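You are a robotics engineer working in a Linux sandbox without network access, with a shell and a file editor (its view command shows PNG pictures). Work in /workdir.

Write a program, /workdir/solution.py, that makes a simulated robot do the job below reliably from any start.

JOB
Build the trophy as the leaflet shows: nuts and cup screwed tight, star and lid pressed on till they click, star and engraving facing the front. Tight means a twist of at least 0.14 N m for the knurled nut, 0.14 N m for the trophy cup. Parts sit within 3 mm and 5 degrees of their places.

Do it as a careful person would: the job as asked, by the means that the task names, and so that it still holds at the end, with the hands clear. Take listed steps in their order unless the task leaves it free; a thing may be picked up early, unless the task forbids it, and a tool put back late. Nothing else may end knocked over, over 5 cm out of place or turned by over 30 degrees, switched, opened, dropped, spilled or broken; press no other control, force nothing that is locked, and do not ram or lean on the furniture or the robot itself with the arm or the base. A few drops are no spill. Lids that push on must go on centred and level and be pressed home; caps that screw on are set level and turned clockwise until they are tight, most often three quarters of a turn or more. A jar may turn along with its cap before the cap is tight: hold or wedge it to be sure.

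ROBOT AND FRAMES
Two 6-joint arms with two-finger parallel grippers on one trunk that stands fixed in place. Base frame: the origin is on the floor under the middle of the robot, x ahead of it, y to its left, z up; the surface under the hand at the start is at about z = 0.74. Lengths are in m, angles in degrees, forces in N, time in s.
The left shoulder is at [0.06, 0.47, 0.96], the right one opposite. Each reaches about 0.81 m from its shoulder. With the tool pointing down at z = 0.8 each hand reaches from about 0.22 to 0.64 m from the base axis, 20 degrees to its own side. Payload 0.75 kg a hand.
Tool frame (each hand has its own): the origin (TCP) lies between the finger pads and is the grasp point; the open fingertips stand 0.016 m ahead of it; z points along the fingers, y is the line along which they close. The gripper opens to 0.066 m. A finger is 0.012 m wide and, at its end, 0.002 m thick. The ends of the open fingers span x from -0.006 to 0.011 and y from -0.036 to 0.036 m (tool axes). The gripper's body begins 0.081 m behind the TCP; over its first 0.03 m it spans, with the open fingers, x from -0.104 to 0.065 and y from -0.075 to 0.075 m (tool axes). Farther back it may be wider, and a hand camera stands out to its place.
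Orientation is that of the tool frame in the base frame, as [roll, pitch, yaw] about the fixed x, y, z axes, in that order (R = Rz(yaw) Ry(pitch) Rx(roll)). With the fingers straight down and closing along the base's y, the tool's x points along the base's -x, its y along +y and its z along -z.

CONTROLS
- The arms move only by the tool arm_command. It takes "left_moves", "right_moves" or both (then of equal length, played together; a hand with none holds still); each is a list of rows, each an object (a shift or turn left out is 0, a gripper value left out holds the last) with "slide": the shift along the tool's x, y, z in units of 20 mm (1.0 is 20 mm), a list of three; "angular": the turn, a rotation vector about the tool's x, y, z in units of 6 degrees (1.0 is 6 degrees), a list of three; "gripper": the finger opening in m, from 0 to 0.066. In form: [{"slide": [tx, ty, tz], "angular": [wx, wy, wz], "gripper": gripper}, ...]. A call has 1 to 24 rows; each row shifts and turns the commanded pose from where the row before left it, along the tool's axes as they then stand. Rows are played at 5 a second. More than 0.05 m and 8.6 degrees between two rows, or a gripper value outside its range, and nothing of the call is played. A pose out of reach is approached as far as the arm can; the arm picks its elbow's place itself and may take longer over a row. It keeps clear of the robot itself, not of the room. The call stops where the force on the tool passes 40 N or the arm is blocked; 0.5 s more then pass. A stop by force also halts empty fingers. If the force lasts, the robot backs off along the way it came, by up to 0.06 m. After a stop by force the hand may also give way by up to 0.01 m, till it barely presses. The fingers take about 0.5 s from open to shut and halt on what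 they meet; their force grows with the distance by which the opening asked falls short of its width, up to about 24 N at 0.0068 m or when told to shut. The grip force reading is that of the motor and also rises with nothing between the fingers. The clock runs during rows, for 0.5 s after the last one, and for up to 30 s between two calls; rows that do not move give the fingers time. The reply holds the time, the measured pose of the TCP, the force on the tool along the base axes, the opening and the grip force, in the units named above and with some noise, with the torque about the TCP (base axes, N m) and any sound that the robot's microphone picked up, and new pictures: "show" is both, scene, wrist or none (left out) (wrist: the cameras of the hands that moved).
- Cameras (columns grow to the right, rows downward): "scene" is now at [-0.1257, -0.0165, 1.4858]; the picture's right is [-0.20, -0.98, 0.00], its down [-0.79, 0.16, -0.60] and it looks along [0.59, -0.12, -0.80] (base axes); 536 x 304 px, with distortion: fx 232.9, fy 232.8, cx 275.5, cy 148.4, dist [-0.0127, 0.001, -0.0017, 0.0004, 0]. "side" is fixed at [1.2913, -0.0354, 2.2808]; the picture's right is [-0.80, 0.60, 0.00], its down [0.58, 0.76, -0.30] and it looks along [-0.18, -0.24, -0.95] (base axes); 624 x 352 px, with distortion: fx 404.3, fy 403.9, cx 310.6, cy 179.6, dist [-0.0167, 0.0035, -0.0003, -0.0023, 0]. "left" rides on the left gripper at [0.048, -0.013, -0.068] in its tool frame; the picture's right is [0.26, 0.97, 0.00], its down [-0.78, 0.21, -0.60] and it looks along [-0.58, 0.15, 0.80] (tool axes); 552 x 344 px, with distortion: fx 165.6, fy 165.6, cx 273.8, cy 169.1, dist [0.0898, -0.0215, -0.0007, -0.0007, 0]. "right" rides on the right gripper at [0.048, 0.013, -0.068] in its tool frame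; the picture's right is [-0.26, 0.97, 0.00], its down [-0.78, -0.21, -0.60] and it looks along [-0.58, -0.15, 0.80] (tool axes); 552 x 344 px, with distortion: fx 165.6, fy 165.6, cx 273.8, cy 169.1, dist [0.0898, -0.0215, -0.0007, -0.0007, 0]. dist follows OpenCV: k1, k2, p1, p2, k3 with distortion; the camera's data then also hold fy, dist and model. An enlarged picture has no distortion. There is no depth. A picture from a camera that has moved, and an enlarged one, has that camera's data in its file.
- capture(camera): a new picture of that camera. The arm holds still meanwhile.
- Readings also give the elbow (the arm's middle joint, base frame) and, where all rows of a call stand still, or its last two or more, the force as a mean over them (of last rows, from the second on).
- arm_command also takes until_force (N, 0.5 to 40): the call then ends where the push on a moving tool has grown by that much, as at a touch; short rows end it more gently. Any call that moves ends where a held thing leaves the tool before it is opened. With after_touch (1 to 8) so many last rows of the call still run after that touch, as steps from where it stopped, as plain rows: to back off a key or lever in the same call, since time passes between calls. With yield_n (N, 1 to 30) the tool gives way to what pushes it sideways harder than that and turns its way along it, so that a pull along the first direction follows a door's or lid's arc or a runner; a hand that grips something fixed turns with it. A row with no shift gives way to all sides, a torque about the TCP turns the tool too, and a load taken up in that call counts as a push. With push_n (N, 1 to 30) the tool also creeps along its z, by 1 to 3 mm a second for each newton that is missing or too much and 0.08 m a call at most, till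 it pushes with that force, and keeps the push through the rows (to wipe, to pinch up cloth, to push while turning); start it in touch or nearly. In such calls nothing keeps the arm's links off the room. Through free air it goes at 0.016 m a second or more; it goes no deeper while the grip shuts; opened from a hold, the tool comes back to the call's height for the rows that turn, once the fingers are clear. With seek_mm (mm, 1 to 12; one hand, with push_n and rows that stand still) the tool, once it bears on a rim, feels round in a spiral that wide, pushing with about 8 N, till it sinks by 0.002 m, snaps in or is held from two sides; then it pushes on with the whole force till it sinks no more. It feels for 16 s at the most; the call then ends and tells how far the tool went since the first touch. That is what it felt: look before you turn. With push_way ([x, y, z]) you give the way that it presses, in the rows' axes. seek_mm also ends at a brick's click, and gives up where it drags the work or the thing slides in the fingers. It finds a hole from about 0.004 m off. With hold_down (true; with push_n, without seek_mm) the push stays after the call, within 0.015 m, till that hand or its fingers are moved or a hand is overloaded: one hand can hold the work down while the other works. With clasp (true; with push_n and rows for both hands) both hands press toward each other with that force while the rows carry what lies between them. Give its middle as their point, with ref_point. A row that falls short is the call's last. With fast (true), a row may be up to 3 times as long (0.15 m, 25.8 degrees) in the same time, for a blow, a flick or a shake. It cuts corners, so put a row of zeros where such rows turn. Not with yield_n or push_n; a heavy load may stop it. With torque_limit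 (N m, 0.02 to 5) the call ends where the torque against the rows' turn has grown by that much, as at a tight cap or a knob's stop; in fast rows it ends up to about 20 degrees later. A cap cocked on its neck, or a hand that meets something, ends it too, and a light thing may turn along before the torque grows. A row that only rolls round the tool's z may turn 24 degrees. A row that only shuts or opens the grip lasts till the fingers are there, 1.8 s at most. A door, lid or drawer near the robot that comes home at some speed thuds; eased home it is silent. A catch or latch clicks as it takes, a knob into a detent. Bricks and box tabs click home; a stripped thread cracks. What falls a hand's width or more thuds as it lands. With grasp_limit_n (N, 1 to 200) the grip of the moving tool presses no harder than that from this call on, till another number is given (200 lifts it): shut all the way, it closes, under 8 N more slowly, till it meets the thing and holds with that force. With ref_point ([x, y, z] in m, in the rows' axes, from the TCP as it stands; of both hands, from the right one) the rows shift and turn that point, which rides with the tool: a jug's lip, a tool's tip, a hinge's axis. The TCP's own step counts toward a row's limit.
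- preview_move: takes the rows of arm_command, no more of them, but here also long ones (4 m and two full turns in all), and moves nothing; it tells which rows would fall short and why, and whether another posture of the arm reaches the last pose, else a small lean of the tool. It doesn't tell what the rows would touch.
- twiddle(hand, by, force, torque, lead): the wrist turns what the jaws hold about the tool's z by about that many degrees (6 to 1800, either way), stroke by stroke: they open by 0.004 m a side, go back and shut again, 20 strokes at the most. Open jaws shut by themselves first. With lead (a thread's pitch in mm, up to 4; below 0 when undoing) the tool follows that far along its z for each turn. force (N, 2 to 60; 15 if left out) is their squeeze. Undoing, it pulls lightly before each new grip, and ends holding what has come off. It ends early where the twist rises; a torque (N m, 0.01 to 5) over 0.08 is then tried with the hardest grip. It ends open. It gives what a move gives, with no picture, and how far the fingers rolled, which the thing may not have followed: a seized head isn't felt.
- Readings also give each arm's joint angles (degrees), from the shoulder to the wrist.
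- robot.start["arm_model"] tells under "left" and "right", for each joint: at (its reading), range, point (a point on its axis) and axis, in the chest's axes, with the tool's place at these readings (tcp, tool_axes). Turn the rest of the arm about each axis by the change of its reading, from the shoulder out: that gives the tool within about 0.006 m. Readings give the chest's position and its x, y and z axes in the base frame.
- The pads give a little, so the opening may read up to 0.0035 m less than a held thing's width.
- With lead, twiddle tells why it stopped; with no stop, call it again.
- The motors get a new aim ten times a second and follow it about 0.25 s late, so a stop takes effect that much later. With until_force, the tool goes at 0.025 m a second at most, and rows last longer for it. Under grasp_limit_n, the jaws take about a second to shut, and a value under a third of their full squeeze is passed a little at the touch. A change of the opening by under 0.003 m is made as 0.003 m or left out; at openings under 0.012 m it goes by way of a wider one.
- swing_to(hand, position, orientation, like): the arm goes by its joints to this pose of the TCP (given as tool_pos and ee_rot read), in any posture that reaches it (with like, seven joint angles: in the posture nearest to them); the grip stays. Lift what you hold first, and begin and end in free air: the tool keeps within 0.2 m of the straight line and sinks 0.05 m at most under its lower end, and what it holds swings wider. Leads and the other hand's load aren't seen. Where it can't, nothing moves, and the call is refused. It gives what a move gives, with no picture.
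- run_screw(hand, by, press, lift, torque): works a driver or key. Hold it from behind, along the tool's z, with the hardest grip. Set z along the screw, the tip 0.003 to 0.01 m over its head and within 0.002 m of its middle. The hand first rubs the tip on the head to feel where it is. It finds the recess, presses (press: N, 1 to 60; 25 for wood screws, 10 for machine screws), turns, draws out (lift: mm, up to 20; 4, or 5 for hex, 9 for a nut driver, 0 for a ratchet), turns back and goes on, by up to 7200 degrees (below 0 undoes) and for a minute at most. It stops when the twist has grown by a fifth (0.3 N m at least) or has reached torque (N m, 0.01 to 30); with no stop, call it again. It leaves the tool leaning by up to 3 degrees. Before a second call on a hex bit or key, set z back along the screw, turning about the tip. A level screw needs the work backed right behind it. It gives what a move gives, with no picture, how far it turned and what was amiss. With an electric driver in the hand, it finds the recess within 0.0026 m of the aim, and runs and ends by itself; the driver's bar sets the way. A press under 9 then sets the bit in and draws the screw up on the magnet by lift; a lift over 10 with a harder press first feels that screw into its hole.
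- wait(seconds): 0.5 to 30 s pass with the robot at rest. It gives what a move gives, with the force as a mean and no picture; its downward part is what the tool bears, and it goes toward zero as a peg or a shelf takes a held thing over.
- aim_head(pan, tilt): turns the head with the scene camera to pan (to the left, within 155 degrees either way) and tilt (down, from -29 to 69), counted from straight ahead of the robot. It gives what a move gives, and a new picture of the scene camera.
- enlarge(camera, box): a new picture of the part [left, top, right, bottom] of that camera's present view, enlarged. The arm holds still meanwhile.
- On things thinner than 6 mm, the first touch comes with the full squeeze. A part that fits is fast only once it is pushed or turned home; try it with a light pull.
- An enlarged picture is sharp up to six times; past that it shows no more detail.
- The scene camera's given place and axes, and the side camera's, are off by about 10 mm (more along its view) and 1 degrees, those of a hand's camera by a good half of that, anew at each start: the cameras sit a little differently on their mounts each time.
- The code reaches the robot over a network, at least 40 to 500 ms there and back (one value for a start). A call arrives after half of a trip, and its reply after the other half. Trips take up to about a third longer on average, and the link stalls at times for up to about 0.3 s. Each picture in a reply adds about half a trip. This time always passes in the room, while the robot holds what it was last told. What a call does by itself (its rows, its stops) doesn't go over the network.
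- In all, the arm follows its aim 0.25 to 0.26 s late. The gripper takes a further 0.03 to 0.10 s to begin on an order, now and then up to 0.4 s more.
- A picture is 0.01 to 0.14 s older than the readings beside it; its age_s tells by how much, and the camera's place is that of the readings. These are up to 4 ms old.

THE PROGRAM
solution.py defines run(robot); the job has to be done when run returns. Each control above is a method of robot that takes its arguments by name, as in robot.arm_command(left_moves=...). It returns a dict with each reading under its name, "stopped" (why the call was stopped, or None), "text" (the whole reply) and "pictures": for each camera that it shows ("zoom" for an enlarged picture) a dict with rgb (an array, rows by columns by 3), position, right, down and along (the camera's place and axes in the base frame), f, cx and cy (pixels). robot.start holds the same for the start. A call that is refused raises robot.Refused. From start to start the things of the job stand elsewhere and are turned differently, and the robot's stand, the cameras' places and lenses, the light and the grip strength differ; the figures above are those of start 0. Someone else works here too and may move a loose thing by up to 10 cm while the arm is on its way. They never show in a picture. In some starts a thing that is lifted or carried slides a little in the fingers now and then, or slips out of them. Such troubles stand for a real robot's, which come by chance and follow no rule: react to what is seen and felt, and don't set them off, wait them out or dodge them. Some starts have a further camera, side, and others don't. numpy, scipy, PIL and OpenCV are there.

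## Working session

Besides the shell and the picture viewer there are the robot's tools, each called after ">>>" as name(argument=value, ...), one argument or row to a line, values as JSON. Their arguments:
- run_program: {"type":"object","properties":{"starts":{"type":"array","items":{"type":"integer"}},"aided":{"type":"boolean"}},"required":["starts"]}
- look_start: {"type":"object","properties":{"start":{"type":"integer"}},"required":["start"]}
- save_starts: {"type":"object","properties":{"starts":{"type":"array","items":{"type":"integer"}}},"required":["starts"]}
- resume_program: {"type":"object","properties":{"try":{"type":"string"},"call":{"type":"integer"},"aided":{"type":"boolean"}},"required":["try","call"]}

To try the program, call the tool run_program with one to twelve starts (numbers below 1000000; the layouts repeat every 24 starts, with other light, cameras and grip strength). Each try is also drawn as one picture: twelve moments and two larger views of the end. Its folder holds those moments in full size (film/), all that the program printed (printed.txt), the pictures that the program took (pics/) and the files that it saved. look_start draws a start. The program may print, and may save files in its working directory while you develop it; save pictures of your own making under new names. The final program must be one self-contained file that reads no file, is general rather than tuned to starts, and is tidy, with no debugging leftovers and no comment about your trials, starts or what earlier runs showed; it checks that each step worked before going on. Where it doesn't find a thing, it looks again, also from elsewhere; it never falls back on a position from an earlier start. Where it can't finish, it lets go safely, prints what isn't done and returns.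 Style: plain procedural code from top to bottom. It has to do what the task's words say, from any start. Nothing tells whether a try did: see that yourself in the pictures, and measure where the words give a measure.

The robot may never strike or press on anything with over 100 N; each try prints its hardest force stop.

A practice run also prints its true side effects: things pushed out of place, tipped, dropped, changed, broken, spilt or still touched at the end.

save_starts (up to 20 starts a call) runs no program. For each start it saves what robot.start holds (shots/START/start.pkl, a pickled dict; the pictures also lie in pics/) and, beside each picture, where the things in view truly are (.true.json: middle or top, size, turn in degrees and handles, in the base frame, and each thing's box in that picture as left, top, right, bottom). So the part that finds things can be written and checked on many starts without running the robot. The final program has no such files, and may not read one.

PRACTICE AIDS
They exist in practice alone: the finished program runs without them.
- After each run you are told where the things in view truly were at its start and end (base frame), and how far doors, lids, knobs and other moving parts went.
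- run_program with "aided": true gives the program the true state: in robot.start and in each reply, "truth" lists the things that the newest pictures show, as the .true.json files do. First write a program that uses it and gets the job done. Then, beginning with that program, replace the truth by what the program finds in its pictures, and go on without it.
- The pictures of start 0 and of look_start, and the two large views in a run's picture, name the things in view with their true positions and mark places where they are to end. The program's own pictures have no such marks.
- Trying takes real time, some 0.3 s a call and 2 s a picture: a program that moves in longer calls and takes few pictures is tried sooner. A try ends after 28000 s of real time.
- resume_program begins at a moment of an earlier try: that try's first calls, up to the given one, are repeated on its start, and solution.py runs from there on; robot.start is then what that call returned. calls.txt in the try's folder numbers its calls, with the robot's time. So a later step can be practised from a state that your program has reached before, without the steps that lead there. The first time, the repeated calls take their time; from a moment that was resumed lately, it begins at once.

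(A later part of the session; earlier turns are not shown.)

```bash
cd /workdir; cat src/d_vision.py src/e_find.py
```

```text
# ---------------------------------------------------------------- pictures

def make_view(picture):
    """A picture without distortion, with its camera's pose and the layers that the fits work on."""
    rgb = np.ascontiguousarray(picture['rgb'])
    f, centre = picture['f'], np.array([picture['cx'], picture['cy']])
    if picture.get('dist') is not None:
        given = np.array([[f, 0, centre[0]], [0, picture.get('fy', f), centre[1]], [0, 0, 1]])
        wanted = np.array([[f, 0, centre[0]], [0, f, centre[1]], [0, 0, 1]])
        maps = cv2.initUndistortRectifyMap(given, np.array(picture['dist'], float), None, wanted,
                                           rgb.shape[1::-1], cv2.CV_32FC1)
        rgb = cv2.remap(rgb, *maps, cv2.INTER_LINEAR, borderMode=cv2.BORDER_REPLICATE)
    axes = turn(rotvec(np.array([picture['right'], picture['down'], picture['along']]).T))
    logs = np.log(cv2.GaussianBlur(rgb.astype(np.float32), (0, 0), 0.6) + 14)
    colour = np.dstack([0.7 * logs.mean(2), logs[..., 0] - logs[..., 1], logs[..., 1] - logs[..., 2]])
    smooth = cv2.GaussianBlur(colour, (0, 0), 1.5)
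    red = ((smooth[..., 1] > 0.3) & (smooth[..., 2] < 0.42 * smooth[..., 1]) & (smooth[..., 2] > -0.2))
    inner = cv2.erode(red.astype(np.uint8), np.ones((7, 7), np.uint8))
    lines = cv2.GaussianBlur(logs[..., 1], (0, 0), 0.6) - cv2.GaussianBlur(logs[..., 1], (0, 0), 3.0)
    return {'T': pose(picture['position'], axes), 'f': f, 'centre': centre, 'size': np.array(rgb.shape[1::-1]),
            'rgb': rgb, 'colour': colour, 'red': red, 'lines': lines.clip(-0.05, 0.05) * inner, 'screens': []}


def project(view, points):
    local = (np.asarray(points) - view['T'][:3, 3]) @ view['T'][:3, :3]
    return view['centre'] + view['f'] * local[..., :2] / np.maximum(local[..., 2:], 1e-3)


def on_plane(view, pixels, z):
    """Where the rays through the pixels meet the level plane at height z."""
    pixels = np.asarray(pixels, float)
    rays = np.concatenate([(pixels - view['centre']) / view['f'], np.ones_like(pixels[..., :1])], -1)
    rays = rays @ view['T'][:3, :3].T
    return view['T'][:3, 3] + rays * (z - view['T'][2, 3]) / np.minimum(rays[..., 2:], -1e-3)


def inside(view, pixels, border=2):
    return np.all((pixels >= border) & (pixels <= view['size'] - 1 - border), axis=-1)


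def sample(layer, pixels):
    flat = pixels.reshape(-1, 2).astype(np.float32).clip(-9999, 9999)
    padded = np.zeros((-(-len(flat) // 1024) * 1024 or 1024, 2), np.float32)
    padded[:len(flat)] = flat
    values = cv2.remap(layer, padded.reshape(-1, 1024, 2), None, cv2.INTER_LINEAR, borderMode=cv2.BORDER_REPLICATE)
    return values.reshape((-1,) + layer.shape[2:])[:len(flat)].reshape(pixels.shape[:-1] + layer.shape[2:])


def visible_edges(view, solid, T, others=()):
    """The solid's outline and sharp edges in this view, as rows of point, tangent and kind, in its own frame.

    The kind is 1 on the outline, whose tangents run so that the solid lies to their right, and 0 inside it."""
    edges, eye = solid['edges'], apply(inverse(T), view['T'][:3, 3])
    sight = eye - edges[:, :3]
    front_a, front_b = (edges[:, 6:9] * sight).sum(1) > 0, (edges[:, 9:12] * sight).sum(1) > 0
    outline = front_a != front_b
    chosen = outline | (front_a & (edges[:, 12] > 0))
    edges, sight, outline = edges[chosen], sight[chosen], outline[chosen]
    outward = np.sign((np.cross(sight, edges[:, 3:6]) * (edges[:, 6:9] + edges[:, 9:12])).sum(1) + 1e-12)
    rows = np.c_[edges[:, :3], edges[:, 3:6] * outward[:, None], outline]
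    rows = rows[inside(view, project(view, apply(T, rows[:, :3])))]
    points = apply(T, rows[:, :3])
    keep = ~hidden(points, view['T'][:3, 3], [(solid, T)] + list(others))
    keep &= ~hidden(points, view['T'][:3, 3], view['screens'], -1.0 * MM)
    return rows[keep]


def edge_frames(view, rows, T):
    """Pixels and unit normals of edge rows; on an outline the normals point outward."""
    pixels = project(view, apply(T, rows[:, :3]))
    tangents = unit(project(view, apply(T, rows[:, :3] + rows[:, 3:6] * 0.2 * MM)) - pixels)
    return pixels, np.c_[tangents[:, 1], -tangents[:, 0]]


def profiles(view, rows, T, reach):
    """How strongly the picture shows each row's edge (or grid line, kind 2) at offsets along its normal."""
    pixels, normals = edge_frames(view, rows, T)
    offsets = np.arange(-reach - 1, reach + 1.01, 0.5)
    across = normals[:, None, None] * offsets[None, None, :, None]
    strength = np.zeros((len(rows), len(offsets)))
    line = rows[:, 6] == 2
    if line.any():
        span = rows[line, None, :3] + rows[line, None, 3:6] * np.linspace(-11, 11, 14)[:, None] * MM
        strength[line] = sample(view['lines'], project(view, apply(T, span))[:, :, None] + across[line]).mean(1) / 0.012
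    if not line.all():
        tangents = np.c_[-normals[:, 1], normals[:, 0]]
        span = pixels[:, None] + tangents[:, None] * np.array([-1.6, 0, 1.6])[:, None]
        colours = sample(view['colour'], span[~line, :, None] + across[~line]).mean(1)
        strength[~line, 1:-1] = np.linalg.norm(colours[:, 2:] - colours[:, :-2], axis=2) / 0.07
    return pixels, normals, offsets, strength


def find_edges(view, rows, T, reach, count=3):
    """For each row the strongest edges near it: their places along the normal and weights from 0 to 1."""
    pixels, normals, offsets, s = profiles(view, rows, T, reach)
    left, middle, right = s[:, 1:-3], s[:, 2:-2], s[:, 3:-1]
    peaks = np.where((middle > left) & (middle >= right) & (middle > 0.3), middle, 0)
    best = np.argsort(-peaks, axis=1)[:, :count]
    left, middle, right, peaks = (np.take_along_axis(a, best, 1) for a in (left, middle, right, peaks))
    places = offsets[2:-2][best] + 0.25 * (right - left) / np.maximum(2 * middle - left - right, 1e-6) * (peaks > 0)
    weights = np.minimum(peaks, 1) ** 2 * np.minimum(1, 2.5 * peaks / np.maximum(peaks[:, :1], 1e-6))
    return normals, places + (pixels * normals).sum(1)[:, None], weights


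def fit_pose(views, rows_of, start, covariance, pivot=None, reaches=(8, 4, 2), guess=None, worth=np.inf):
    """Moves a body until its edges, rows_of(view, pose), lie on those of the views.

    The covariance, about the pivot, holds it near the start; a view counts for so many edges as it is worth. Gives
    the pose, its covariance, the share of the edges that are confirmed, their number, and how unlikely the move was."""
    pivot = start[:3, 3] if pivot is None else pivot
    own_pivot, prior = apply(inverse(start), pivot), np.linalg.inv(covariance)
    T = start if guess is None else guess
    for reach in reaches:
        found = [(v, rows) + find_edges(v, rows, T, reach) for v in views for rows in [rows_of(v, T)] if len(rows)]
        for scale in np.geomspace(max(reach / 2, 0.8), max(reach / 6, 0.6), 4):
            centre = apply(T, own_pivot)
            away = np.r_[centre - pivot, rotvec(T[:3, :3] @ start[:3, :3].T)]
            normal, pull, confirmed, total = prior.copy(), -prior @ away, 0.0, 0
            for view, rows, normals, places, weights in found:
                points = apply(T, rows[:, :3])
                pixels = project(view, points)
                misses = places - (pixels * normals).sum(1)[:, None]
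                liking = weights / (1 + (misses / scale) ** 2) ** 2
                pick = liking.argmax(1)[:, None]
                miss, weight = np.take_along_axis(misses, pick, 1)[:, 0], liking.max(1)
                depth = (points - view['T'][:3, 3]) @ view['T'][:3, 2]
                slope = np.c_[normals * view['f'], -((pixels - view['centre']) * normals).sum(1)] / depth[:, None]
                slope = slope @ view['T'][:3, :3].T
                jacobian = np.c_[slope, np.cross(points - centre, slope)]
                weight = weight * np.where(rows[:, 6] == 2, 2.0, 0.5) / scale ** 2 * min(1, worth / len(rows))
                normal += jacobian.T @ (jacobian * weight[:, None])
                pull += jacobian.T @ (miss * weight)
                confirmed += (weights * np.exp(-0.5 * (misses / 1.3) ** 2)).max(1).sum()
                total += len(rows)
            T = nudged(T, np.linalg.solve(normal, pull), centre)
    return {'T': T, 'covariance': np.linalg.inv(normal), 'share': confirmed / max(total, 1), 'count': total,
            'surprise': away @ prior @ away}


def search_pose(views, rows_of, start, covariance, pivot=None, tries=1500, keep=5):
    """Like fit_pose, from the most promising of many poses drawn from the covariance."""
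    pivot = start[:3, 3] if pivot is None else pivot
    draws = np.random.default_rng(0).standard_normal((tries, 6)) * np.linspace(0, 1, tries)[:, None] ** 0.3 * 1.3
    steps = draws @ np.linalg.cholesky(covariance).T
    turns = turn(steps[:, 3:])
    scores, reach = np.zeros(tries), 4
    for view in views:
        rows = rows_of(view, start)
        rows = rows[::len(rows) // 250 + 1]
        if len(rows):
            points = np.einsum('kij,nj->kni', turns, apply(start, rows[:, :3]) - pivot) + pivot + steps[:, None, :3]
            pixels, normals = edge_frames(view, rows, start)
            moves = ((project(view, points) - pixels) * normals).sum(2)
            widest = int(np.clip(np.percentile(np.abs(moves), 95), 4, 90))
            blur = np.clip(widest / 10, 1, 4)
            reach = max(reach, int(2.5 * blur))
            strength = cv2.dilate(profiles(view, rows, start, widest)[3].clip(0, 1.5) ** 2, np.ones((1, 3)))
            strength = cv2.GaussianBlur(strength, (2 * int(6 * blur) + 1, 1), 2 * blur)
            columns = np.round(2 * (moves + widest + 1)).astype(int).clip(0, strength.shape[1] - 1)
            scores += strength[np.arange(len(rows)), columns].sum(1)
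    fits, tried = [], []
    for k in np.r_[0, np.argsort(-scores)[:60]]:
        if len(fits) <= keep and all(np.linalg.norm(draws[k] - draws[j]) > 0.8 for j in tried):
            tried.append(k)
            guess = nudged(start, steps[k], pivot)
            fits.append(fit_pose(views, rows_of, start, covariance, pivot, (reach, reach // 2 + 1, 3), guess))
    most = max(fit['count'] for fit in fits)
    best = max(fits, key=lambda fit: fit['share'] * (fit['count'] / max(most, 1)) ** 0.5 - 0.003 * fit['surprise'])
    return fit_pose(views, rows_of, start, covariance, pivot, (3, 2), best['T'])


def mat_rows():
    """The mat's grid lines, in pieces of 25 mm, and the rim of its top, about the middle of the top."""
    rows = []
    for axis in (0, 1):
        run, side = np.eye(3)[axis], np.eye(3)[1 - axis]
        length, width = np.floor(MAT_HALF / GRID)[[axis, 1 - axis]] * GRID
        for offset in np.arange(-width, width + MM, GRID):
            rows += [np.r_[p, run, 2] for p in along(side * offset - run * length, side * offset + run * length, 0.025)]
        for sign in (-1, 1):
            middle = side * sign * MAT_HALF[1 - axis]
            rows += [np.r_[p, run, 0] for p in along(middle - run * MAT_HALF[axis], middle + run * MAT_HALF[axis], 0.008)]
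    return np.array(rows)


MAT_ROWS = mat_rows()


def body_rows(view, bodies, shown):
    """The visible edges of the shown bodies, in world axes."""
    rows = [np.zeros((0, 7))]
    for solid, T in shown:
        own = visible_edges(view, solid, T, [body for body in bodies if body[1] is not T])
        rows.append(np.c_[apply(T, own[:, :3]), own[:, 3:6] @ T[:3, :3].T, own[:, 6]])
    return np.vstack(rows)


def landmarks(view, bodies, steady):
    """Rows, in world axes, of the mat and of the steady bodies, as far as none of the bodies hides them."""
    eye = view['T'][:3, 3]
    sight = MAT_ROWS[:, :3] - eye
    rows = MAT_ROWS[inside(view, project(view, MAT_ROWS[:, :3]), 4) & (sight @ view['T'][:3, 2] > 0.02)
                    & (unit(sight)[:, 2] < -0.2)
                    & ((np.linalg.norm(sight, axis=1) < view['f'] / 600) | (MAT_ROWS[:, 6] < 2))]
    return np.vstack([rows[~hidden(rows[:, :3], eye, bodies + view['screens'], -2 * MM)], body_rows(view, bodies, steady)])


def corrected(view, correction):
    return dict(view, T=correction @ view['T'], screens=[(s, correction @ T) for s, T in view['screens']])


def register(views, bodies, steady, covariance, pivot, tries):
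    """Finds the correction that the camera's pose needs for the mat and the steady bodies to lie where they are seen."""
    def rows_of(seen, world):
        return landmarks(corrected(seen, inverse(world)), bodies, steady)

    fit = search_pose(views, rows_of, np.eye(4), covariance, pivot, tries, 1 + tries // 500)
    return dict(fit, correction=inverse(fit['T']))


def fit_solid(views, solid, T, covariance, others=(), tries=0, guess=None):
    """Fits a solid to the views; the covariance is about the solid's middle.

    With tries it is a search. With a guess, an earlier fit, it keeps only what the views tell beyond the model's flaws."""
    def rows_of(seen, at):
        return visible_edges(seen, solid, at, others)

    middle = apply(T, solid['middle'])
    if tries:
        return search_pose(views, rows_of, T, covariance, middle, tries, 1 + tries // 500)
    if guess is not None:
        return fit_pose(views, rows_of, T, covariance, middle, (4, 3, 2), guess, 12)
    return fit_pose(views, rows_of, T, covariance, middle, (5, 3, 2))


def silhouette(view, bodies):
    mask = np.zeros(view['size'][::-1], np.uint8)
    for solid, T in bodies:
        for piece in solid['pieces']:
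            corners = cv2.convexHull((16 * project(view, apply(T, piece['corners'])).clip(-9999, 9999)).astype(np.int32))
            cv2.fillConvexPoly(mask, corners, 1, cv2.LINE_8, 4)
    return mask


def window(view, low, high):
    """The part of a view between two pixel corners, for drawing silhouettes, and its slices."""
    low, high = np.clip(low, 0, view['size']).astype(int), np.clip(high, 0, view['size']).astype(int)
    return dict(view, centre=view['centre'] - low, size=high - low), np.s_[low[1]:high[1], low[0]:high[0]]


def stitched(pictures):
    """One picture from enlargements that were all taken from one place."""
    def lens(p):
        return np.array([[p['f'], 0, p['cx']], [0, p['f'], p['cy']], [0, 0, 1]]) @ [p['right'], p['down'], p['along']]

    first = pictures[0]
    maps = [lens(first) @ np.linalg.inv(lens(p)) for p in pictures]
    height, width = first['rgb'].shape[:2]
    frame = np.array([[[0, 0], [width, 0], [width, height], [0, height]]], float)
    corners = np.vstack([cv2.perspectiveTransform(frame, H)[0] for H in maps])
    low, size = corners.min(0), np.ptp(corners, axis=0).astype(int)
    fade = np.outer(*[np.minimum(np.arange(n), np.arange(n)[::-1]).clip(0, 30) for n in (height, width)])
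    total = sum(cv2.warpPerspective(np.dstack([p['rgb'] * fade[..., None], fade]).astype(np.float32),
                                    np.array([[1, 0, -low[0]], [0, 1, -low[1]], [0, 0, 1]]) @ H, tuple(size.tolist()))
                for p, H in zip(pictures, maps))
    rgb = (total[..., :3] / np.maximum(total[..., 3:], 1e-3)).clip(0, 255).astype(np.uint8)
    return dict(first, rgb=rgb, cx=first['cx'] - low[0], cy=first['cy'] - low[1])


# ---------------------------------------------------------------- finding the parts

COLOURS = {'base': 'grey', 'deck': 'grey', 'collar': 'grey', 'tall column': 'blue', 'short column': 'blue'}
# The ways in which a part can rest, as tilt and roll in degrees; the rare ones only come about by a fall.
USUAL_RESTS = {'star': [(100, 0), (0, 0)], 'cup': [(0, 0), (78, 0)], 'tall column': [(0, 0), (90, 0)],
               'short column': [(0, 0), (90, 0)]}
RARE_RESTS = {'star': [(80, 90)], 'cup': [(180, 0)], 'lid': [(128, 0)], 'nut': [(90, 0)], 'foot': [(180, 0)],
              'riser': [(180, 0), (90, 0)], 'collar': [(90, 0)], 'plate': [(90, 0)]}
MAT = joined(block(MAT_HALF[0] * np.array([-1000, 1000]), MAT_HALF[1] * np.array([-1000, 1000]), (-40, 0), 50))


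def colour_classes(view):
    """Sorts the pixels by their hue beside the mat's: ground (mat or wood), gold, blue, grey and glare."""
    pixels = np.dstack(np.meshgrid(np.arange(view['size'][0]), np.arange(view['size'][1])))
    spots = on_plane(view, pixels, 0)[..., :2]
    on_mat = np.all(np.abs(spots) < MAT_HALF - 3 * MM, axis=2)
    colour = cv2.GaussianBlur(view['colour'], (0, 0), 0.7)
    reference = np.median(colour[view['red']], axis=0) if view['red'].sum() > 500 else np.array([3.2, 0.55, 0.06])
    light, redness, yellowness = np.moveaxis(colour - reference, 2, 0)
    wood = ~on_mat & (np.abs(redness + yellowness) < 0.17) & (yellowness > 0) & (yellowness < 0.45)
    red = (redness > -0.27) & (np.abs(yellowness) < 0.2)
    pale = (redness <= -0.27) & (np.abs(yellowness) < 0.25) & ~wood
    table = np.all((spots > [-0.55, -0.62]) & (spots < [0.3, 0.62]), axis=2) & view['rgb'].any(2)
    return {'ground': wood | red, 'gold': table & (yellowness >= 0.2) & ~(wood | pale), 'grey': table & pale,
            'blue': table & (yellowness < -0.25), 'glare': pale & (light > 0.45)}


def rests(name, spot):
    """Orientations in which the part may lie near the spot: (rotation, leans on the mat's rim, is rare)."""
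    flat = []
    for rare, table in enumerate((USUAL_RESTS.get(name, [(0, 0)]), RARE_RESTS.get(name, []))):
        for tilt, roll in table:
            alike = tilt in (0, 180) and name in ROUND
            half = tilt == 0 or name in REVERSIBLE
            yaws = [0] if alike else np.arange(0, 180 if half else 360, 12)
            flat += [(spin(2, yaw * DEG) @ spin(1, tilt * DEG) @ spin(2, roll * DEG), False, rare) for yaw in yaws]
    over = np.abs(spot[:2]) - MAT_HALF
    if abs(over.max()) > SOLIDS[name]['radius'] + 20 * MM or name in ('base', 'deck', 'plate'):
        return flat
    hinge = np.cross(UP, np.eye(3)[over.argmax()] * np.sign(spot[over.argmax()]))
    return flat + [(turn(hinge * lean * DEG) @ R, True, rare) for R, _, rare in flat for lean in (14, 28, 40)
                   if not rare and (lean < 30 or R[2, 2] > 0.9)]


def on_sight_line(view, pixel, solid, R, level):
    """The pose that puts the solid's middle at the pixel and its lowest point at the level."""
    offsets = (solid['corners'] - solid['middle']) @ R.T
    return pose(on_plane(view, pixel, level - offsets[:, 2].min()) - R @ solid['middle'], R)


def rested(view, pixel, name, R, leaning):
    """Where on the pixel's line of sight the part can rest in this orientation, or None."""
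    solid = SOLIDS[name]
    T = on_sight_line(view, pixel, solid, R, DECK_REST if name == 'deck' else 0)
    if not leaning and np.all(np.abs(apply(T, solid['middle'])[:2]) < MAT_HALF + 3 * MM):
        return T
    T = on_sight_line(view, pixel, solid, R, TABLE_Z)
    gap = depth_outside(MAT, apply(T, solid['skin'])).min()
    return T if gap > -4 * MM and (gap < 3 * MM or not leaning) else None


def evidence_for(view, evidence, solid, T):
    """The area, in square millimetres, over which the evidence speaks for the solid, and its share of the outline."""
    pixels = project(view, apply(T, solid['corners']))
    part, slices = window(view, pixels.min(0) - 1, pixels.max(0) + 2)
    if part['size'].min() < 3:
        return 0.0, 0.0
    values = evidence[slices][silhouette(part, [(solid, T)]) > 0]
    pixel_size = (apply(T, solid['middle']) - view['T'][:3, 3]) @ view['T'][:3, 2] / view['f'] / MM
    return values.sum() * pixel_size ** 2, values.sum() / max(np.count_nonzero(values), 0.3 * len(values), 1)


def best_guess(view, evidence, box, name, others):
    """The pose of the named part that explains a patch of colour best: its outline's fill first, then its edges."""
    solid, middle = SOLIDS[name], (box[0] + box[1]) / 2
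    spot = on_plane(view, middle, 0.01)
    reach = 1.2 * solid['radius'] * view['f'] / max((spot - view['T'][:3, 3]) @ view['T'][:3, 2], 0.05)
    slices = window(view, box[0] - 1.5 * reach, box[1] + 1.5 * reach)[1]
    stamp_view = dict(view, centre=view['centre'] - middle + int(reach), size=np.array([2 * int(reach) + 1] * 2))
    near = np.pad(evidence[slices], int(reach))
    guesses = []
    for R, leaning, rare in rests(name, spot):
        stamp = silhouette(stamp_view, [(solid, on_sight_line(view, middle, solid, R, 0))])
        scores = cv2.matchTemplate(near, stamp.astype(np.float32), cv2.TM_CCORR)
        _, score, _, at = cv2.minMaxLoc(scores)
        T = rested(view, np.add(at, [slices[1].start, slices[0].start]), name, R, leaning)
        if T is not None and score > 0.12 * stamp.sum():
            guesses.append((score * (0.9 if rare else 1), T, leaning, rare))
    guesses.sort(key=lambda guess: -guess[0])
    upright = [guess for guess in guesses[5:] if tilt_of(guess[1]) < 0.1]
    best = {'score': 0.0}
    for _, T, leaning, rare in guesses[:5] + upright[:1]:
        sway = (7 if leaning else 4 if tilt_of(T) > 0.1 else 0.7) * DEG
        fit = fit_solid([view], solid, T, spread([3 * MM, 3 * MM, 0.7 * MM], [sway, sway, 8 * DEG]), others)
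        area, fill = evidence_for(view, evidence, solid, fit['T'])
        chance = (0.7 if tilt_of(T) > 1 and name != 'star' else 1) * (0.9 if rare or leaning else 1)
        score = max(area, 0) ** 0.5 * max(fill, 0) * fit['share'] ** 2 * chance
        if fill > 0.4 and fit['share'] > 0.4 and score > best['score']:
            best = {'score': score, 'name': name, 'T': fit['T'], 'share': fit['share'], 'fill': fill}
    return best


def find_parts(view, names, known):
    """Looks for the named parts among the patches of colour that the known bodies don't explain."""
    classes, names, bodies, found = colour_classes(view), list(names), list(known), []
    explained = cv2.dilate(silhouette(view, known + view['screens']), np.ones((3, 3))) > 0
    for group in (['base', 'deck'], ['tall column', 'short column'], ['collar'],
                  ['plate', 'cup', 'lid', 'foot', 'star', 'riser', 'nut']):
        own, guesses = classes[COLOURS.get(group[0], 'gold')], {}
        while set(group) & set(names):
            evidence = np.select([explained, own, classes['ground'], classes['glare']], [0, 1, -1, 0.6], -0.3)
            patches = cv2.morphologyEx((own & ~explained).astype(np.uint8), cv2.MORPH_OPEN, np.ones((2, 2)))
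            patches = cv2.morphologyEx(patches, cv2.MORPH_CLOSE, np.ones((5, 5)))
            options = []
            for left, top, width, height, area in cv2.connectedComponentsWithStats(patches)[2][1:]:
                box = np.array([[left, top], [left + width, top + height]])
                size = area ** 0.5 * np.linalg.norm(on_plane(view, box.mean(0), 0) - view['T'][:3, 3]) / view['f']
                for name in sorted(set(group) & set(names)):
                    if 0.25 * SOLIDS[name]['radius'] < size < 0.25:
                        key = (name, left, top, area)
                        if key not in guesses:
                            guesses[key] = best_guess(view, evidence.astype(np.float32), box, name, bodies)
                        options.append(guesses[key])
            options = [guess for guess in options if guess['score'] > 0]
            if not options:
                break
            best = max(options, key=lambda guess: guess['score'])
            found.append(best)
            names.remove(best['name'])
            bodies.append((SOLIDS[best['name']], best['T']))
            explained |= cv2.dilate(silhouette(view, bodies[-1:]), np.ones((5, 5))) > 0
            middle = apply(best['T'], SOLIDS[best['name']]['middle'])
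            guesses = {key: guess for key, guess in guesses.items() if 'T' not in guess
                       or np.linalg.norm(apply(guess['T'], SOLIDS[guess['name']]['middle']) - middle) > 0.1}
    return found


def find_mat(view):
    """The mat's rough pose in the base frame, from the largest red patch on the table; None if there is none."""
    pixels = np.argwhere(view['red'])[:, ::-1]
    spots = on_plane(view, pixels, TABLE_HEIGHT - TABLE_Z)
    mask = np.zeros(view['red'].shape, np.uint8)
    mask[tuple(pixels[(spots[:, 0] > 0.15) & (spots[:, 0] < 1.1) & (np.abs(spots[:, 1]) < 0.8)].T[::-1])] = 1
    count, labels, stats, _ = cv2.connectedComponentsWithStats(cv2.morphologyEx(mask, cv2.MORPH_OPEN, np.ones((3, 3))))
    if count < 2:
        return None
    spots = on_plane(view, np.argwhere(labels == 1 + stats[1:, 4].argmax())[:, ::-1], TABLE_HEIGHT - TABLE_Z)
    yaw = (cv2.minAreaRect(spots[:, :2].astype(np.float32))[2] + 45) % 90 - 45
    low, high = np.percentile(spots @ spin(2, yaw * DEG), [0.3, 99.7], axis=0)
    if abs(high[1] - low[1] - 2 * MAT_HALF[1]) > 0.08:
        return None
    return pose(spin(2, yaw * DEG) @ [low[0] + MAT_HALF[0], (low[1] + high[1]) / 2, low[2]], spin(2, yaw * DEG))


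def find_leaflet(view):
    """A block round the leaflet, which stands on the mat's far half and leans back; None if it isn't seen."""
    pixels = np.argwhere(colour_classes(view)['grey'])[:, ::-1]
    spots = on_plane(view, pixels, 0)
    mask = np.zeros(view['size'][::-1], np.uint8)
    mask[tuple(pixels[(spots[:, 0] > 0) & (np.abs(spots[:, 1]) < MAT_HALF[1] + 0.03)].T[::-1])] = 1
    count, labels, stats, _ = cv2.connectedComponentsWithStats(cv2.morphologyEx(mask, cv2.MORPH_OPEN, np.ones((7, 7))))
    if count < 2:
        return None
    spots = on_plane(view, np.argwhere(labels == 1 + stats[1:, 4].argmax())[:, ::-1], 0) / MM
    front = np.percentile(spots[:, 0], 1)
    sides = np.percentile(spots[spots[:, 0] < front + 30, 1], [0, 100])
    if sides[1] - sides[0] < 200:
        return None
    upright = prism([(front - 3, 0), (front + 180, 0), (front + 180, 280), (front + 70, 280)], -sides[1], -sides[0], 5)
    return joined(placed(upright, pose(R=spin(0, np.pi / 2))))
```

```bash
cd /workdir; cat src/f_arm.py src/g_motion.py
```

```text
# ---------------------------------------------------------------- the arm's geometry
# Joints are counted so that both arms are alike: swing, shoulder, elbow, forearm roll, wrist, tool roll.

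def arm_geometry(start, hand):
    model = start['arm_model'][hand]
    points, used = np.array(model['point']), [0, 1, 3, 4, 5, 6]
    signs = np.array([-1, 1, 1, -1, 1, -1]) if hand == 'left' else np.ones(6)
    upper = points[3] - points[1]
    return {'hand': hand, 'shoulder': points[1] + np.array(start['chest position']), 'signs': signs,
            'upper': np.linalg.norm(upper), 'fore': np.linalg.norm(points[5] - points[3]),
            'tool': np.linalg.norm(np.array(model['tcp']) - points[5]),
            'crook': np.arcsin(upper[:2] @ unit(points[5, :2] - points[1, :2]) / np.linalg.norm(upper))
            - model['at'][1] * DEG,
            'limits': np.sort(np.array(model['range'])[used] * signs[:, None] * DEG, axis=1)}


def forward(arm, q):
    """The tool's pose at these joint angles, and a point on each joint's axis with the axis."""
    swung = spin(2, q[0])
    elbow = arm['shoulder'] + swung @ spin(1, q[1] + arm['crook']) @ UP * arm['upper']
    forearm = swung @ spin(1, q[1] + q[2]) @ spin(2, q[3])
    wrist = elbow + forearm[:, 2] * arm['fore']
    R = forearm @ spin(1, q[4]) @ spin(2, q[5])
    points = np.array([arm['shoulder'], arm['shoulder'], elbow, wrist, wrist, wrist])
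    axes = np.array([UP, swung[:, 1], swung[:, 1], forearm[:, 2], forearm[:, 1], R[:, 2]])
    return pose(wrist + R[:, 2] * arm['tool'], R), points, axes


def solve_joints(arm, tools, flipped=False):
    """Joint angles for tool poses, elbow up, and by how much each wrist lies inside the arm's full stretch."""
    R = tools[..., :3, :3]
    wrist = tools[..., :3, 3] - R[..., :, 2] * arm['tool'] - arm['shoulder']
    swing, out = np.arctan2(wrist[..., 1], wrist[..., 0]), np.hypot(wrist[..., 0], wrist[..., 1])
    a, b, c = arm['upper'], arm['fore'], np.linalg.norm(wrist, axis=-1)
    bend = np.arccos(np.clip((c * c - a * a - b * b) / (2 * a * b), -1, 1))
    upper = np.arctan2(out, wrist[..., 2]) - np.arctan2(b * np.sin(bend), a + b * np.cos(bend))
    rest = np.swapaxes(spin(2, swing) @ spin(1, upper + bend), -1, -2) @ R
    way = -1 if flipped else 1
    joints = [swing, upper - arm['crook'], bend + arm['crook'], np.arctan2(way * rest[..., 1, 2], way * rest[..., 0, 2]),
              way * np.arccos(rest[..., 2, 2].clip(-1, 1)), np.arctan2(way * rest[..., 2, 1], -way * rest[..., 2, 0])]
    return np.stack(joints, -1), a + b - c


def read_tool(reading, hand):
    angles = np.array(reading[hand + '_ee_rot'], float)
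    return pose(reading[hand + '_tool_pos'], Rotation.from_euler('xyz', angles, degrees=True).as_matrix())


def new_arm(start, hand):
    """An arm with its readings, its aim, its friction, and the errors of its readings as far as they are known."""
    arm, tool, camera = arm_geometry(start, hand), read_tool(start, hand), make_view(start['pictures'][hand])
    q = solve_joints(arm, tool)[0]
    arm.update(q=q, aim=q, width=start[hand + '_grip_width'], held=None, parked=False, trim=np.zeros((2, 6)),
               lens={key: camera[key] for key in ('f', 'centre', 'size')},
               given_mount=inverse(tool) @ camera['T'], mount=inverse(tool) @ camera['T'],
               offsets=np.zeros(6), tip=np.eye(4), stand=pose([-0.68, 0, TABLE_Z - TABLE_HEIGHT]),
               doubt=np.diag(np.r_[np.array([0.6, 0.8, 1, 2, 2, 2.5, 0.3, 0.3, 1.0, 0.6, 0.6, 0.6]) * DEG,
                                   np.array([10, 10, 3, 1.5, 1.5, 1.5]) * MM] ** 2))
    return arm


def tool_at(arm, q):
    """Where the tool truly is when the joints read q."""
    return arm['stand'] @ forward(arm, q + arm['offsets'])[0] @ arm['tip']


def tool_now(arm):
    return tool_at(arm, arm['q'])


def joints_for(arm, tools):
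    return solve_joints(arm, inverse(arm['stand']) @ tools @ inverse(arm['tip']))[0] - arm['offsets']


def joint_slopes(arm, q, point):
    """How the point, which rides with the tool, shifts and turns with each joint."""
    _, points, axes = forward(arm, q + arm['offsets'])
    axes = axes @ arm['stand'][:3, :3].T
    return np.vstack([np.cross(axes, point - apply(arm['stand'], points)).T, axes.T])


def error_slopes(arm):
    """How the tool moves with the errors: joint offsets, turns of the stand and of the tip, shifts of both."""
    tool, none = tool_now(arm), np.zeros((3, 3))
    lever = np.cross(np.eye(3), tool[:3, 3] - apply(arm['stand'], arm['shoulder'])).T
    return np.hstack([joint_slopes(arm, arm['q'], tool[:3, 3]),
                      np.block([[lever, none, np.eye(3), tool[:3, :3]], [np.eye(3), tool[:3, :3], none, none]])])


def learn_errors(arm, tool, covariance):
    """Takes in a measured pose of the tool, whose covariance includes what was known before (a Kalman step)."""
    slopes = error_slopes(arm)
    expected = slopes @ arm['doubt'] @ slopes.T
    gain = arm['doubt'] @ slopes.T @ np.linalg.inv(expected)
    news = np.linalg.inv(covariance) - np.linalg.inv(expected)
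    news = np.linalg.solve(np.eye(6) + news @ spread(0.3 * MM, 0.08 * DEG), news)
    arm['doubt'] = arm['doubt'] + gain @ (np.linalg.inv(np.linalg.inv(expected) + news) - expected) @ gain.T
    for _ in range(3):
        step = gain @ difference(tool, tool_now(arm))
        arm['offsets'] = arm['offsets'] + step[:6]
        arm['stand'] = nudged(arm['stand'], np.r_[step[12:15], step[6:9]], apply(arm['stand'], arm['shoulder']))
        arm['tip'] = arm['tip'] @ pose(step[15:], turn(step[9:12]))


# ---------------------------------------------------------------- moving
# Each joint trails its aim: it sags under the arm's weight, and friction holds it back whichever way it goes.
# The aims run ahead by that much, and moves that touch nothing trim the estimate.

SAG = np.array([0.30, 0.18, 0.12, 0.70, 0.45, 2.0]) * DEG
GIVE = np.array([0.29, 0.29, 0.19, 0.80, 0.45, 2.0]) * DEG
FRICTION = np.array([0.12, 0.42, 0.35, 0.12, 0.22, 0.10]) * DEG
LEAST_STEP = np.array([0.03, 0.05, 0.06, 0.10, 0.08, 0.15]) * DEG


def lags(arm, q):
    """The aim less the angle for each joint, as it moves backward (first row) and forward (second row)."""
    tool, points, axes = forward(arm, q)
    middles = np.array([points[1:3].mean(0), points[2:4].mean(0), points[3] + 0.075 * tool[:3, 2]])
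    weights = np.array([7.8, 7.4, 8.3]) * (np.arange(6)[:, None] <= [1, 2, 5])
    load = np.einsum('jm,jmk,jk->j', weights, np.cross(UP, middles - points[:, None]), axes)
    band = FRICTION + np.eye(6)[1] * 0.09 * DEG * abs(load[1])
    return np.array([-band, band]) - SAG * load + arm['trim']


def joint_steps(arm, corners, pace, swing=7 * DEG):
    """Joint angles along a line through the corners, so close that the tool moves by the pace at the most."""
    path = []
    for a, b in zip(corners, corners[1:]):
        tools = [forward(arm, a + (b - a) * share)[0] for share in np.linspace(0, 1, 9)]
        moves = np.array([difference(after, before) for before, after in zip(tools, tools[1:])])
        count = 8 * max(np.linalg.norm(moves[:, :3], axis=1).max() / pace,
                        np.linalg.norm(moves[:, 3:], axis=1).max() / swing, np.abs(b - a).max() / (16 * swing))
        path += [a + (b - a) * share for share in np.linspace(0, 1, int(count) + 2)[1:]]
    return path


def listen(job, reply):
    job['clicks'] += any(sound in str(reply.get('heard')) for sound in ('snap', 'click'))
    return reply


def take_reading(job, arm, reply):
    hand = arm['hand']
    arm['q'], arm['width'] = solve_joints(arm, read_tool(reply, hand))[0], reply[hand + '_grip_width']
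    arm['wrench'] = np.r_[reply[hand + '_ft_force'], reply[hand + '_ft_torque']]
    listen(job, reply)


def reset_aim(job, arm):
    """Gives the motors a known aim, at which the arm stays where it is."""
    arm['aim'] = arm['q'] + lags(arm, arm['q']).mean(0)
    tool, like = forward(arm, arm['aim'])[0], np.insert(arm['aim'] * arm['signs'], 2, 0) / DEG
    angles = Rotation.from_matrix(tool[:3, :3]).as_euler('xyz', degrees=True)
    try:
        take_reading(job, arm, job['robot'].swing_to(hand=arm['hand'], position=tool[:3, 3].tolist(),
                                                     orientation=angles.tolist(), like=like.tolist()))
    except job['robot'].Refused:
        arm['aim'] = arm['q']


def rows_to(arm, aims, speed=1.0):
    """The rows that take the joints' aims through these; a speed over 1 needs a fast call."""
    aims = [arm['aim']] + joint_steps(arm, [arm['aim']] + aims, 0.047 * speed, 8.3 * DEG * speed)
    tools = [forward(arm, aim)[0] for aim in aims]
    steps = [inverse(before) @ after for before, after in zip(tools, tools[1:])]
    arm['aim'], arm['parked'] = aims[-1], False
    return [{'slide': (step[:3, 3] / 0.02).tolist(), 'angular': (rotvec(step[:3, :3]) / (6 * DEG)).tolist()}
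            for step in steps]


def play(job, arm, rows, **options):
    """Sends the rows; tells whether they were played to their end."""
    for first in range(0, len(rows), 24):
        reply = job['robot'].arm_command(**{arm['hand'] + '_moves': rows[first:first + 24]}, **options)
        take_reading(job, arm, reply)
        arm['stop'] = reply['stopped']
        if reply['stopped'] or 'out of reach' in reply['text']:
            reset_aim(job, arm)
            return False
    return True


def set_grip(job, arm, opening):
    play(job, arm, [{'gripper': float(opening)}])
    return arm['width']


def aims_along(arm, start, path, push=np.zeros(6)):
    """The aims with which the joints go through the path and push with these torques; their last angles and ways."""
    wanted, ways, aim, aims = start, np.zeros(6), arm['aim'], []
    for q, torques in zip(path, np.broadcast_to(push, (len(path), 6))):
        moving = np.abs(q - wanted) > LEAST_STEP
        wanted, ways = np.where(moving, q, wanted), np.where(moving, np.sign(q - wanted), ways)
        back, ahead = lags(arm, wanted)
        inset = np.minimum((ahead - back) / 2, 0.4 * DEG)
        leads = np.where(ways == 0, np.sign(torques), ways)
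        aim = np.select([leads < 0, leads > 0], [wanted + back, wanted + ahead],
                        np.clip(aim, wanted + back + inset, wanted + ahead - inset))
        aims.append(aim + GIVE * torques)
    return aims, wanted, ways


def learn_lags(arm, wanted, ways):
    shares = np.array([np.select([ways == way, ways == -way], [0.6, 0.3]) for way in (-1, 1)])
    arm['trim'] = (arm['trim'] + shares * (wanted - arm['q'])).clip(-0.7 * DEG, 0.7 * DEG)


def follow(job, arm, path, opening=None, free=True, push=np.zeros(6), **options):
    """Takes the joints through the path, setting the opening as it begins; free says that nothing is touched."""
    aims, wanted, ways = aims_along(arm, arm['q'], path, push)
    rows = rows_to(arm, aims)
    if opening is not None:
        rows[0]['gripper'] = float(opening)
    played = play(job, arm, rows, **options)
    if played and free:
        learn_lags(arm, wanted, ways)
    return played


def eased(start, path):
    """The path with its last step slowed down and a moment of rest after it."""
    last = ([start] + path)[-2]
    return path[:-1] + [last + (path[-1] - last) * share for share in (0.65, 0.9, 1, 1)]


def glide(job, arm, tool, pace=8 * MM, free=True, opening=None):
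    """Moves the tool along a straight line."""
    start = tool_now(arm)
    count = int(np.linalg.norm(difference(tool, start) * np.r_[1, 1, 1, 0.15, 0.15, 0.15]) / pace) + 1
    path = [joints_for(arm, between(start, tool, share)) for share in np.linspace(0, 1, count + 1)[1:]]
    return follow(job, arm, eased(arm['q'], path), opening, free)


def miss_at(arm, tool, spot):
    """What is still missing to the tool's pose, as a shift of the spot (given in the tool's frame) and a turn."""
    return difference(tool @ pose(spot), tool_now(arm) @ pose(spot))


def steer(job, arm, tool, spot, tolerances, free=True, push=np.zeros(6)):
    """One short step toward the pose. Shoulder and elbow, which stick, are left at rest if the others can do it."""
    slopes = joint_slopes(arm, arm['q'], apply(tool_now(arm), spot))
    scaled, miss, options = slopes / tolerances[:, None], miss_at(arm, tool, spot) / tolerances, []
    for shoulder, elbow in product((0, 1), (0, 1)):
        used = scaled * [1, shoulder, elbow, 1, 1, 1]
        step = np.linalg.solve(used.T @ used + np.eye(6) / (6 * DEG) ** 2, used.T @ miss)
        options.append((np.sum((used @ step - miss) ** 2) + 0.6 * shoulder + elbow, step))
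    q = arm['q'] + min(options, key=lambda option: option[0])[1]
    return follow(job, arm, [q, q], None, free, slopes.T @ push)


def tolerance(level, height, angle):
    return np.array([level * MM, level * MM, height * MM, angle * DEG, angle * DEG, angle * DEG])


def settle(job, arm, tool, spot, tolerances, tries=6, free=True):
    """Steers the tool to the pose by its readings; tells whether the spot and the turn came within the tolerances."""
    for _ in range(tries):
        if np.all(np.abs(miss_at(arm, tool, spot)) < tolerances):
            return True
        if np.abs(miss_at(arm, tool, spot)[:3]).max() > 0.03 or not steer(job, arm, tool, spot, tolerances, free):
            return False
    return np.all(np.abs(miss_at(arm, tool, spot)) < tolerances)
```

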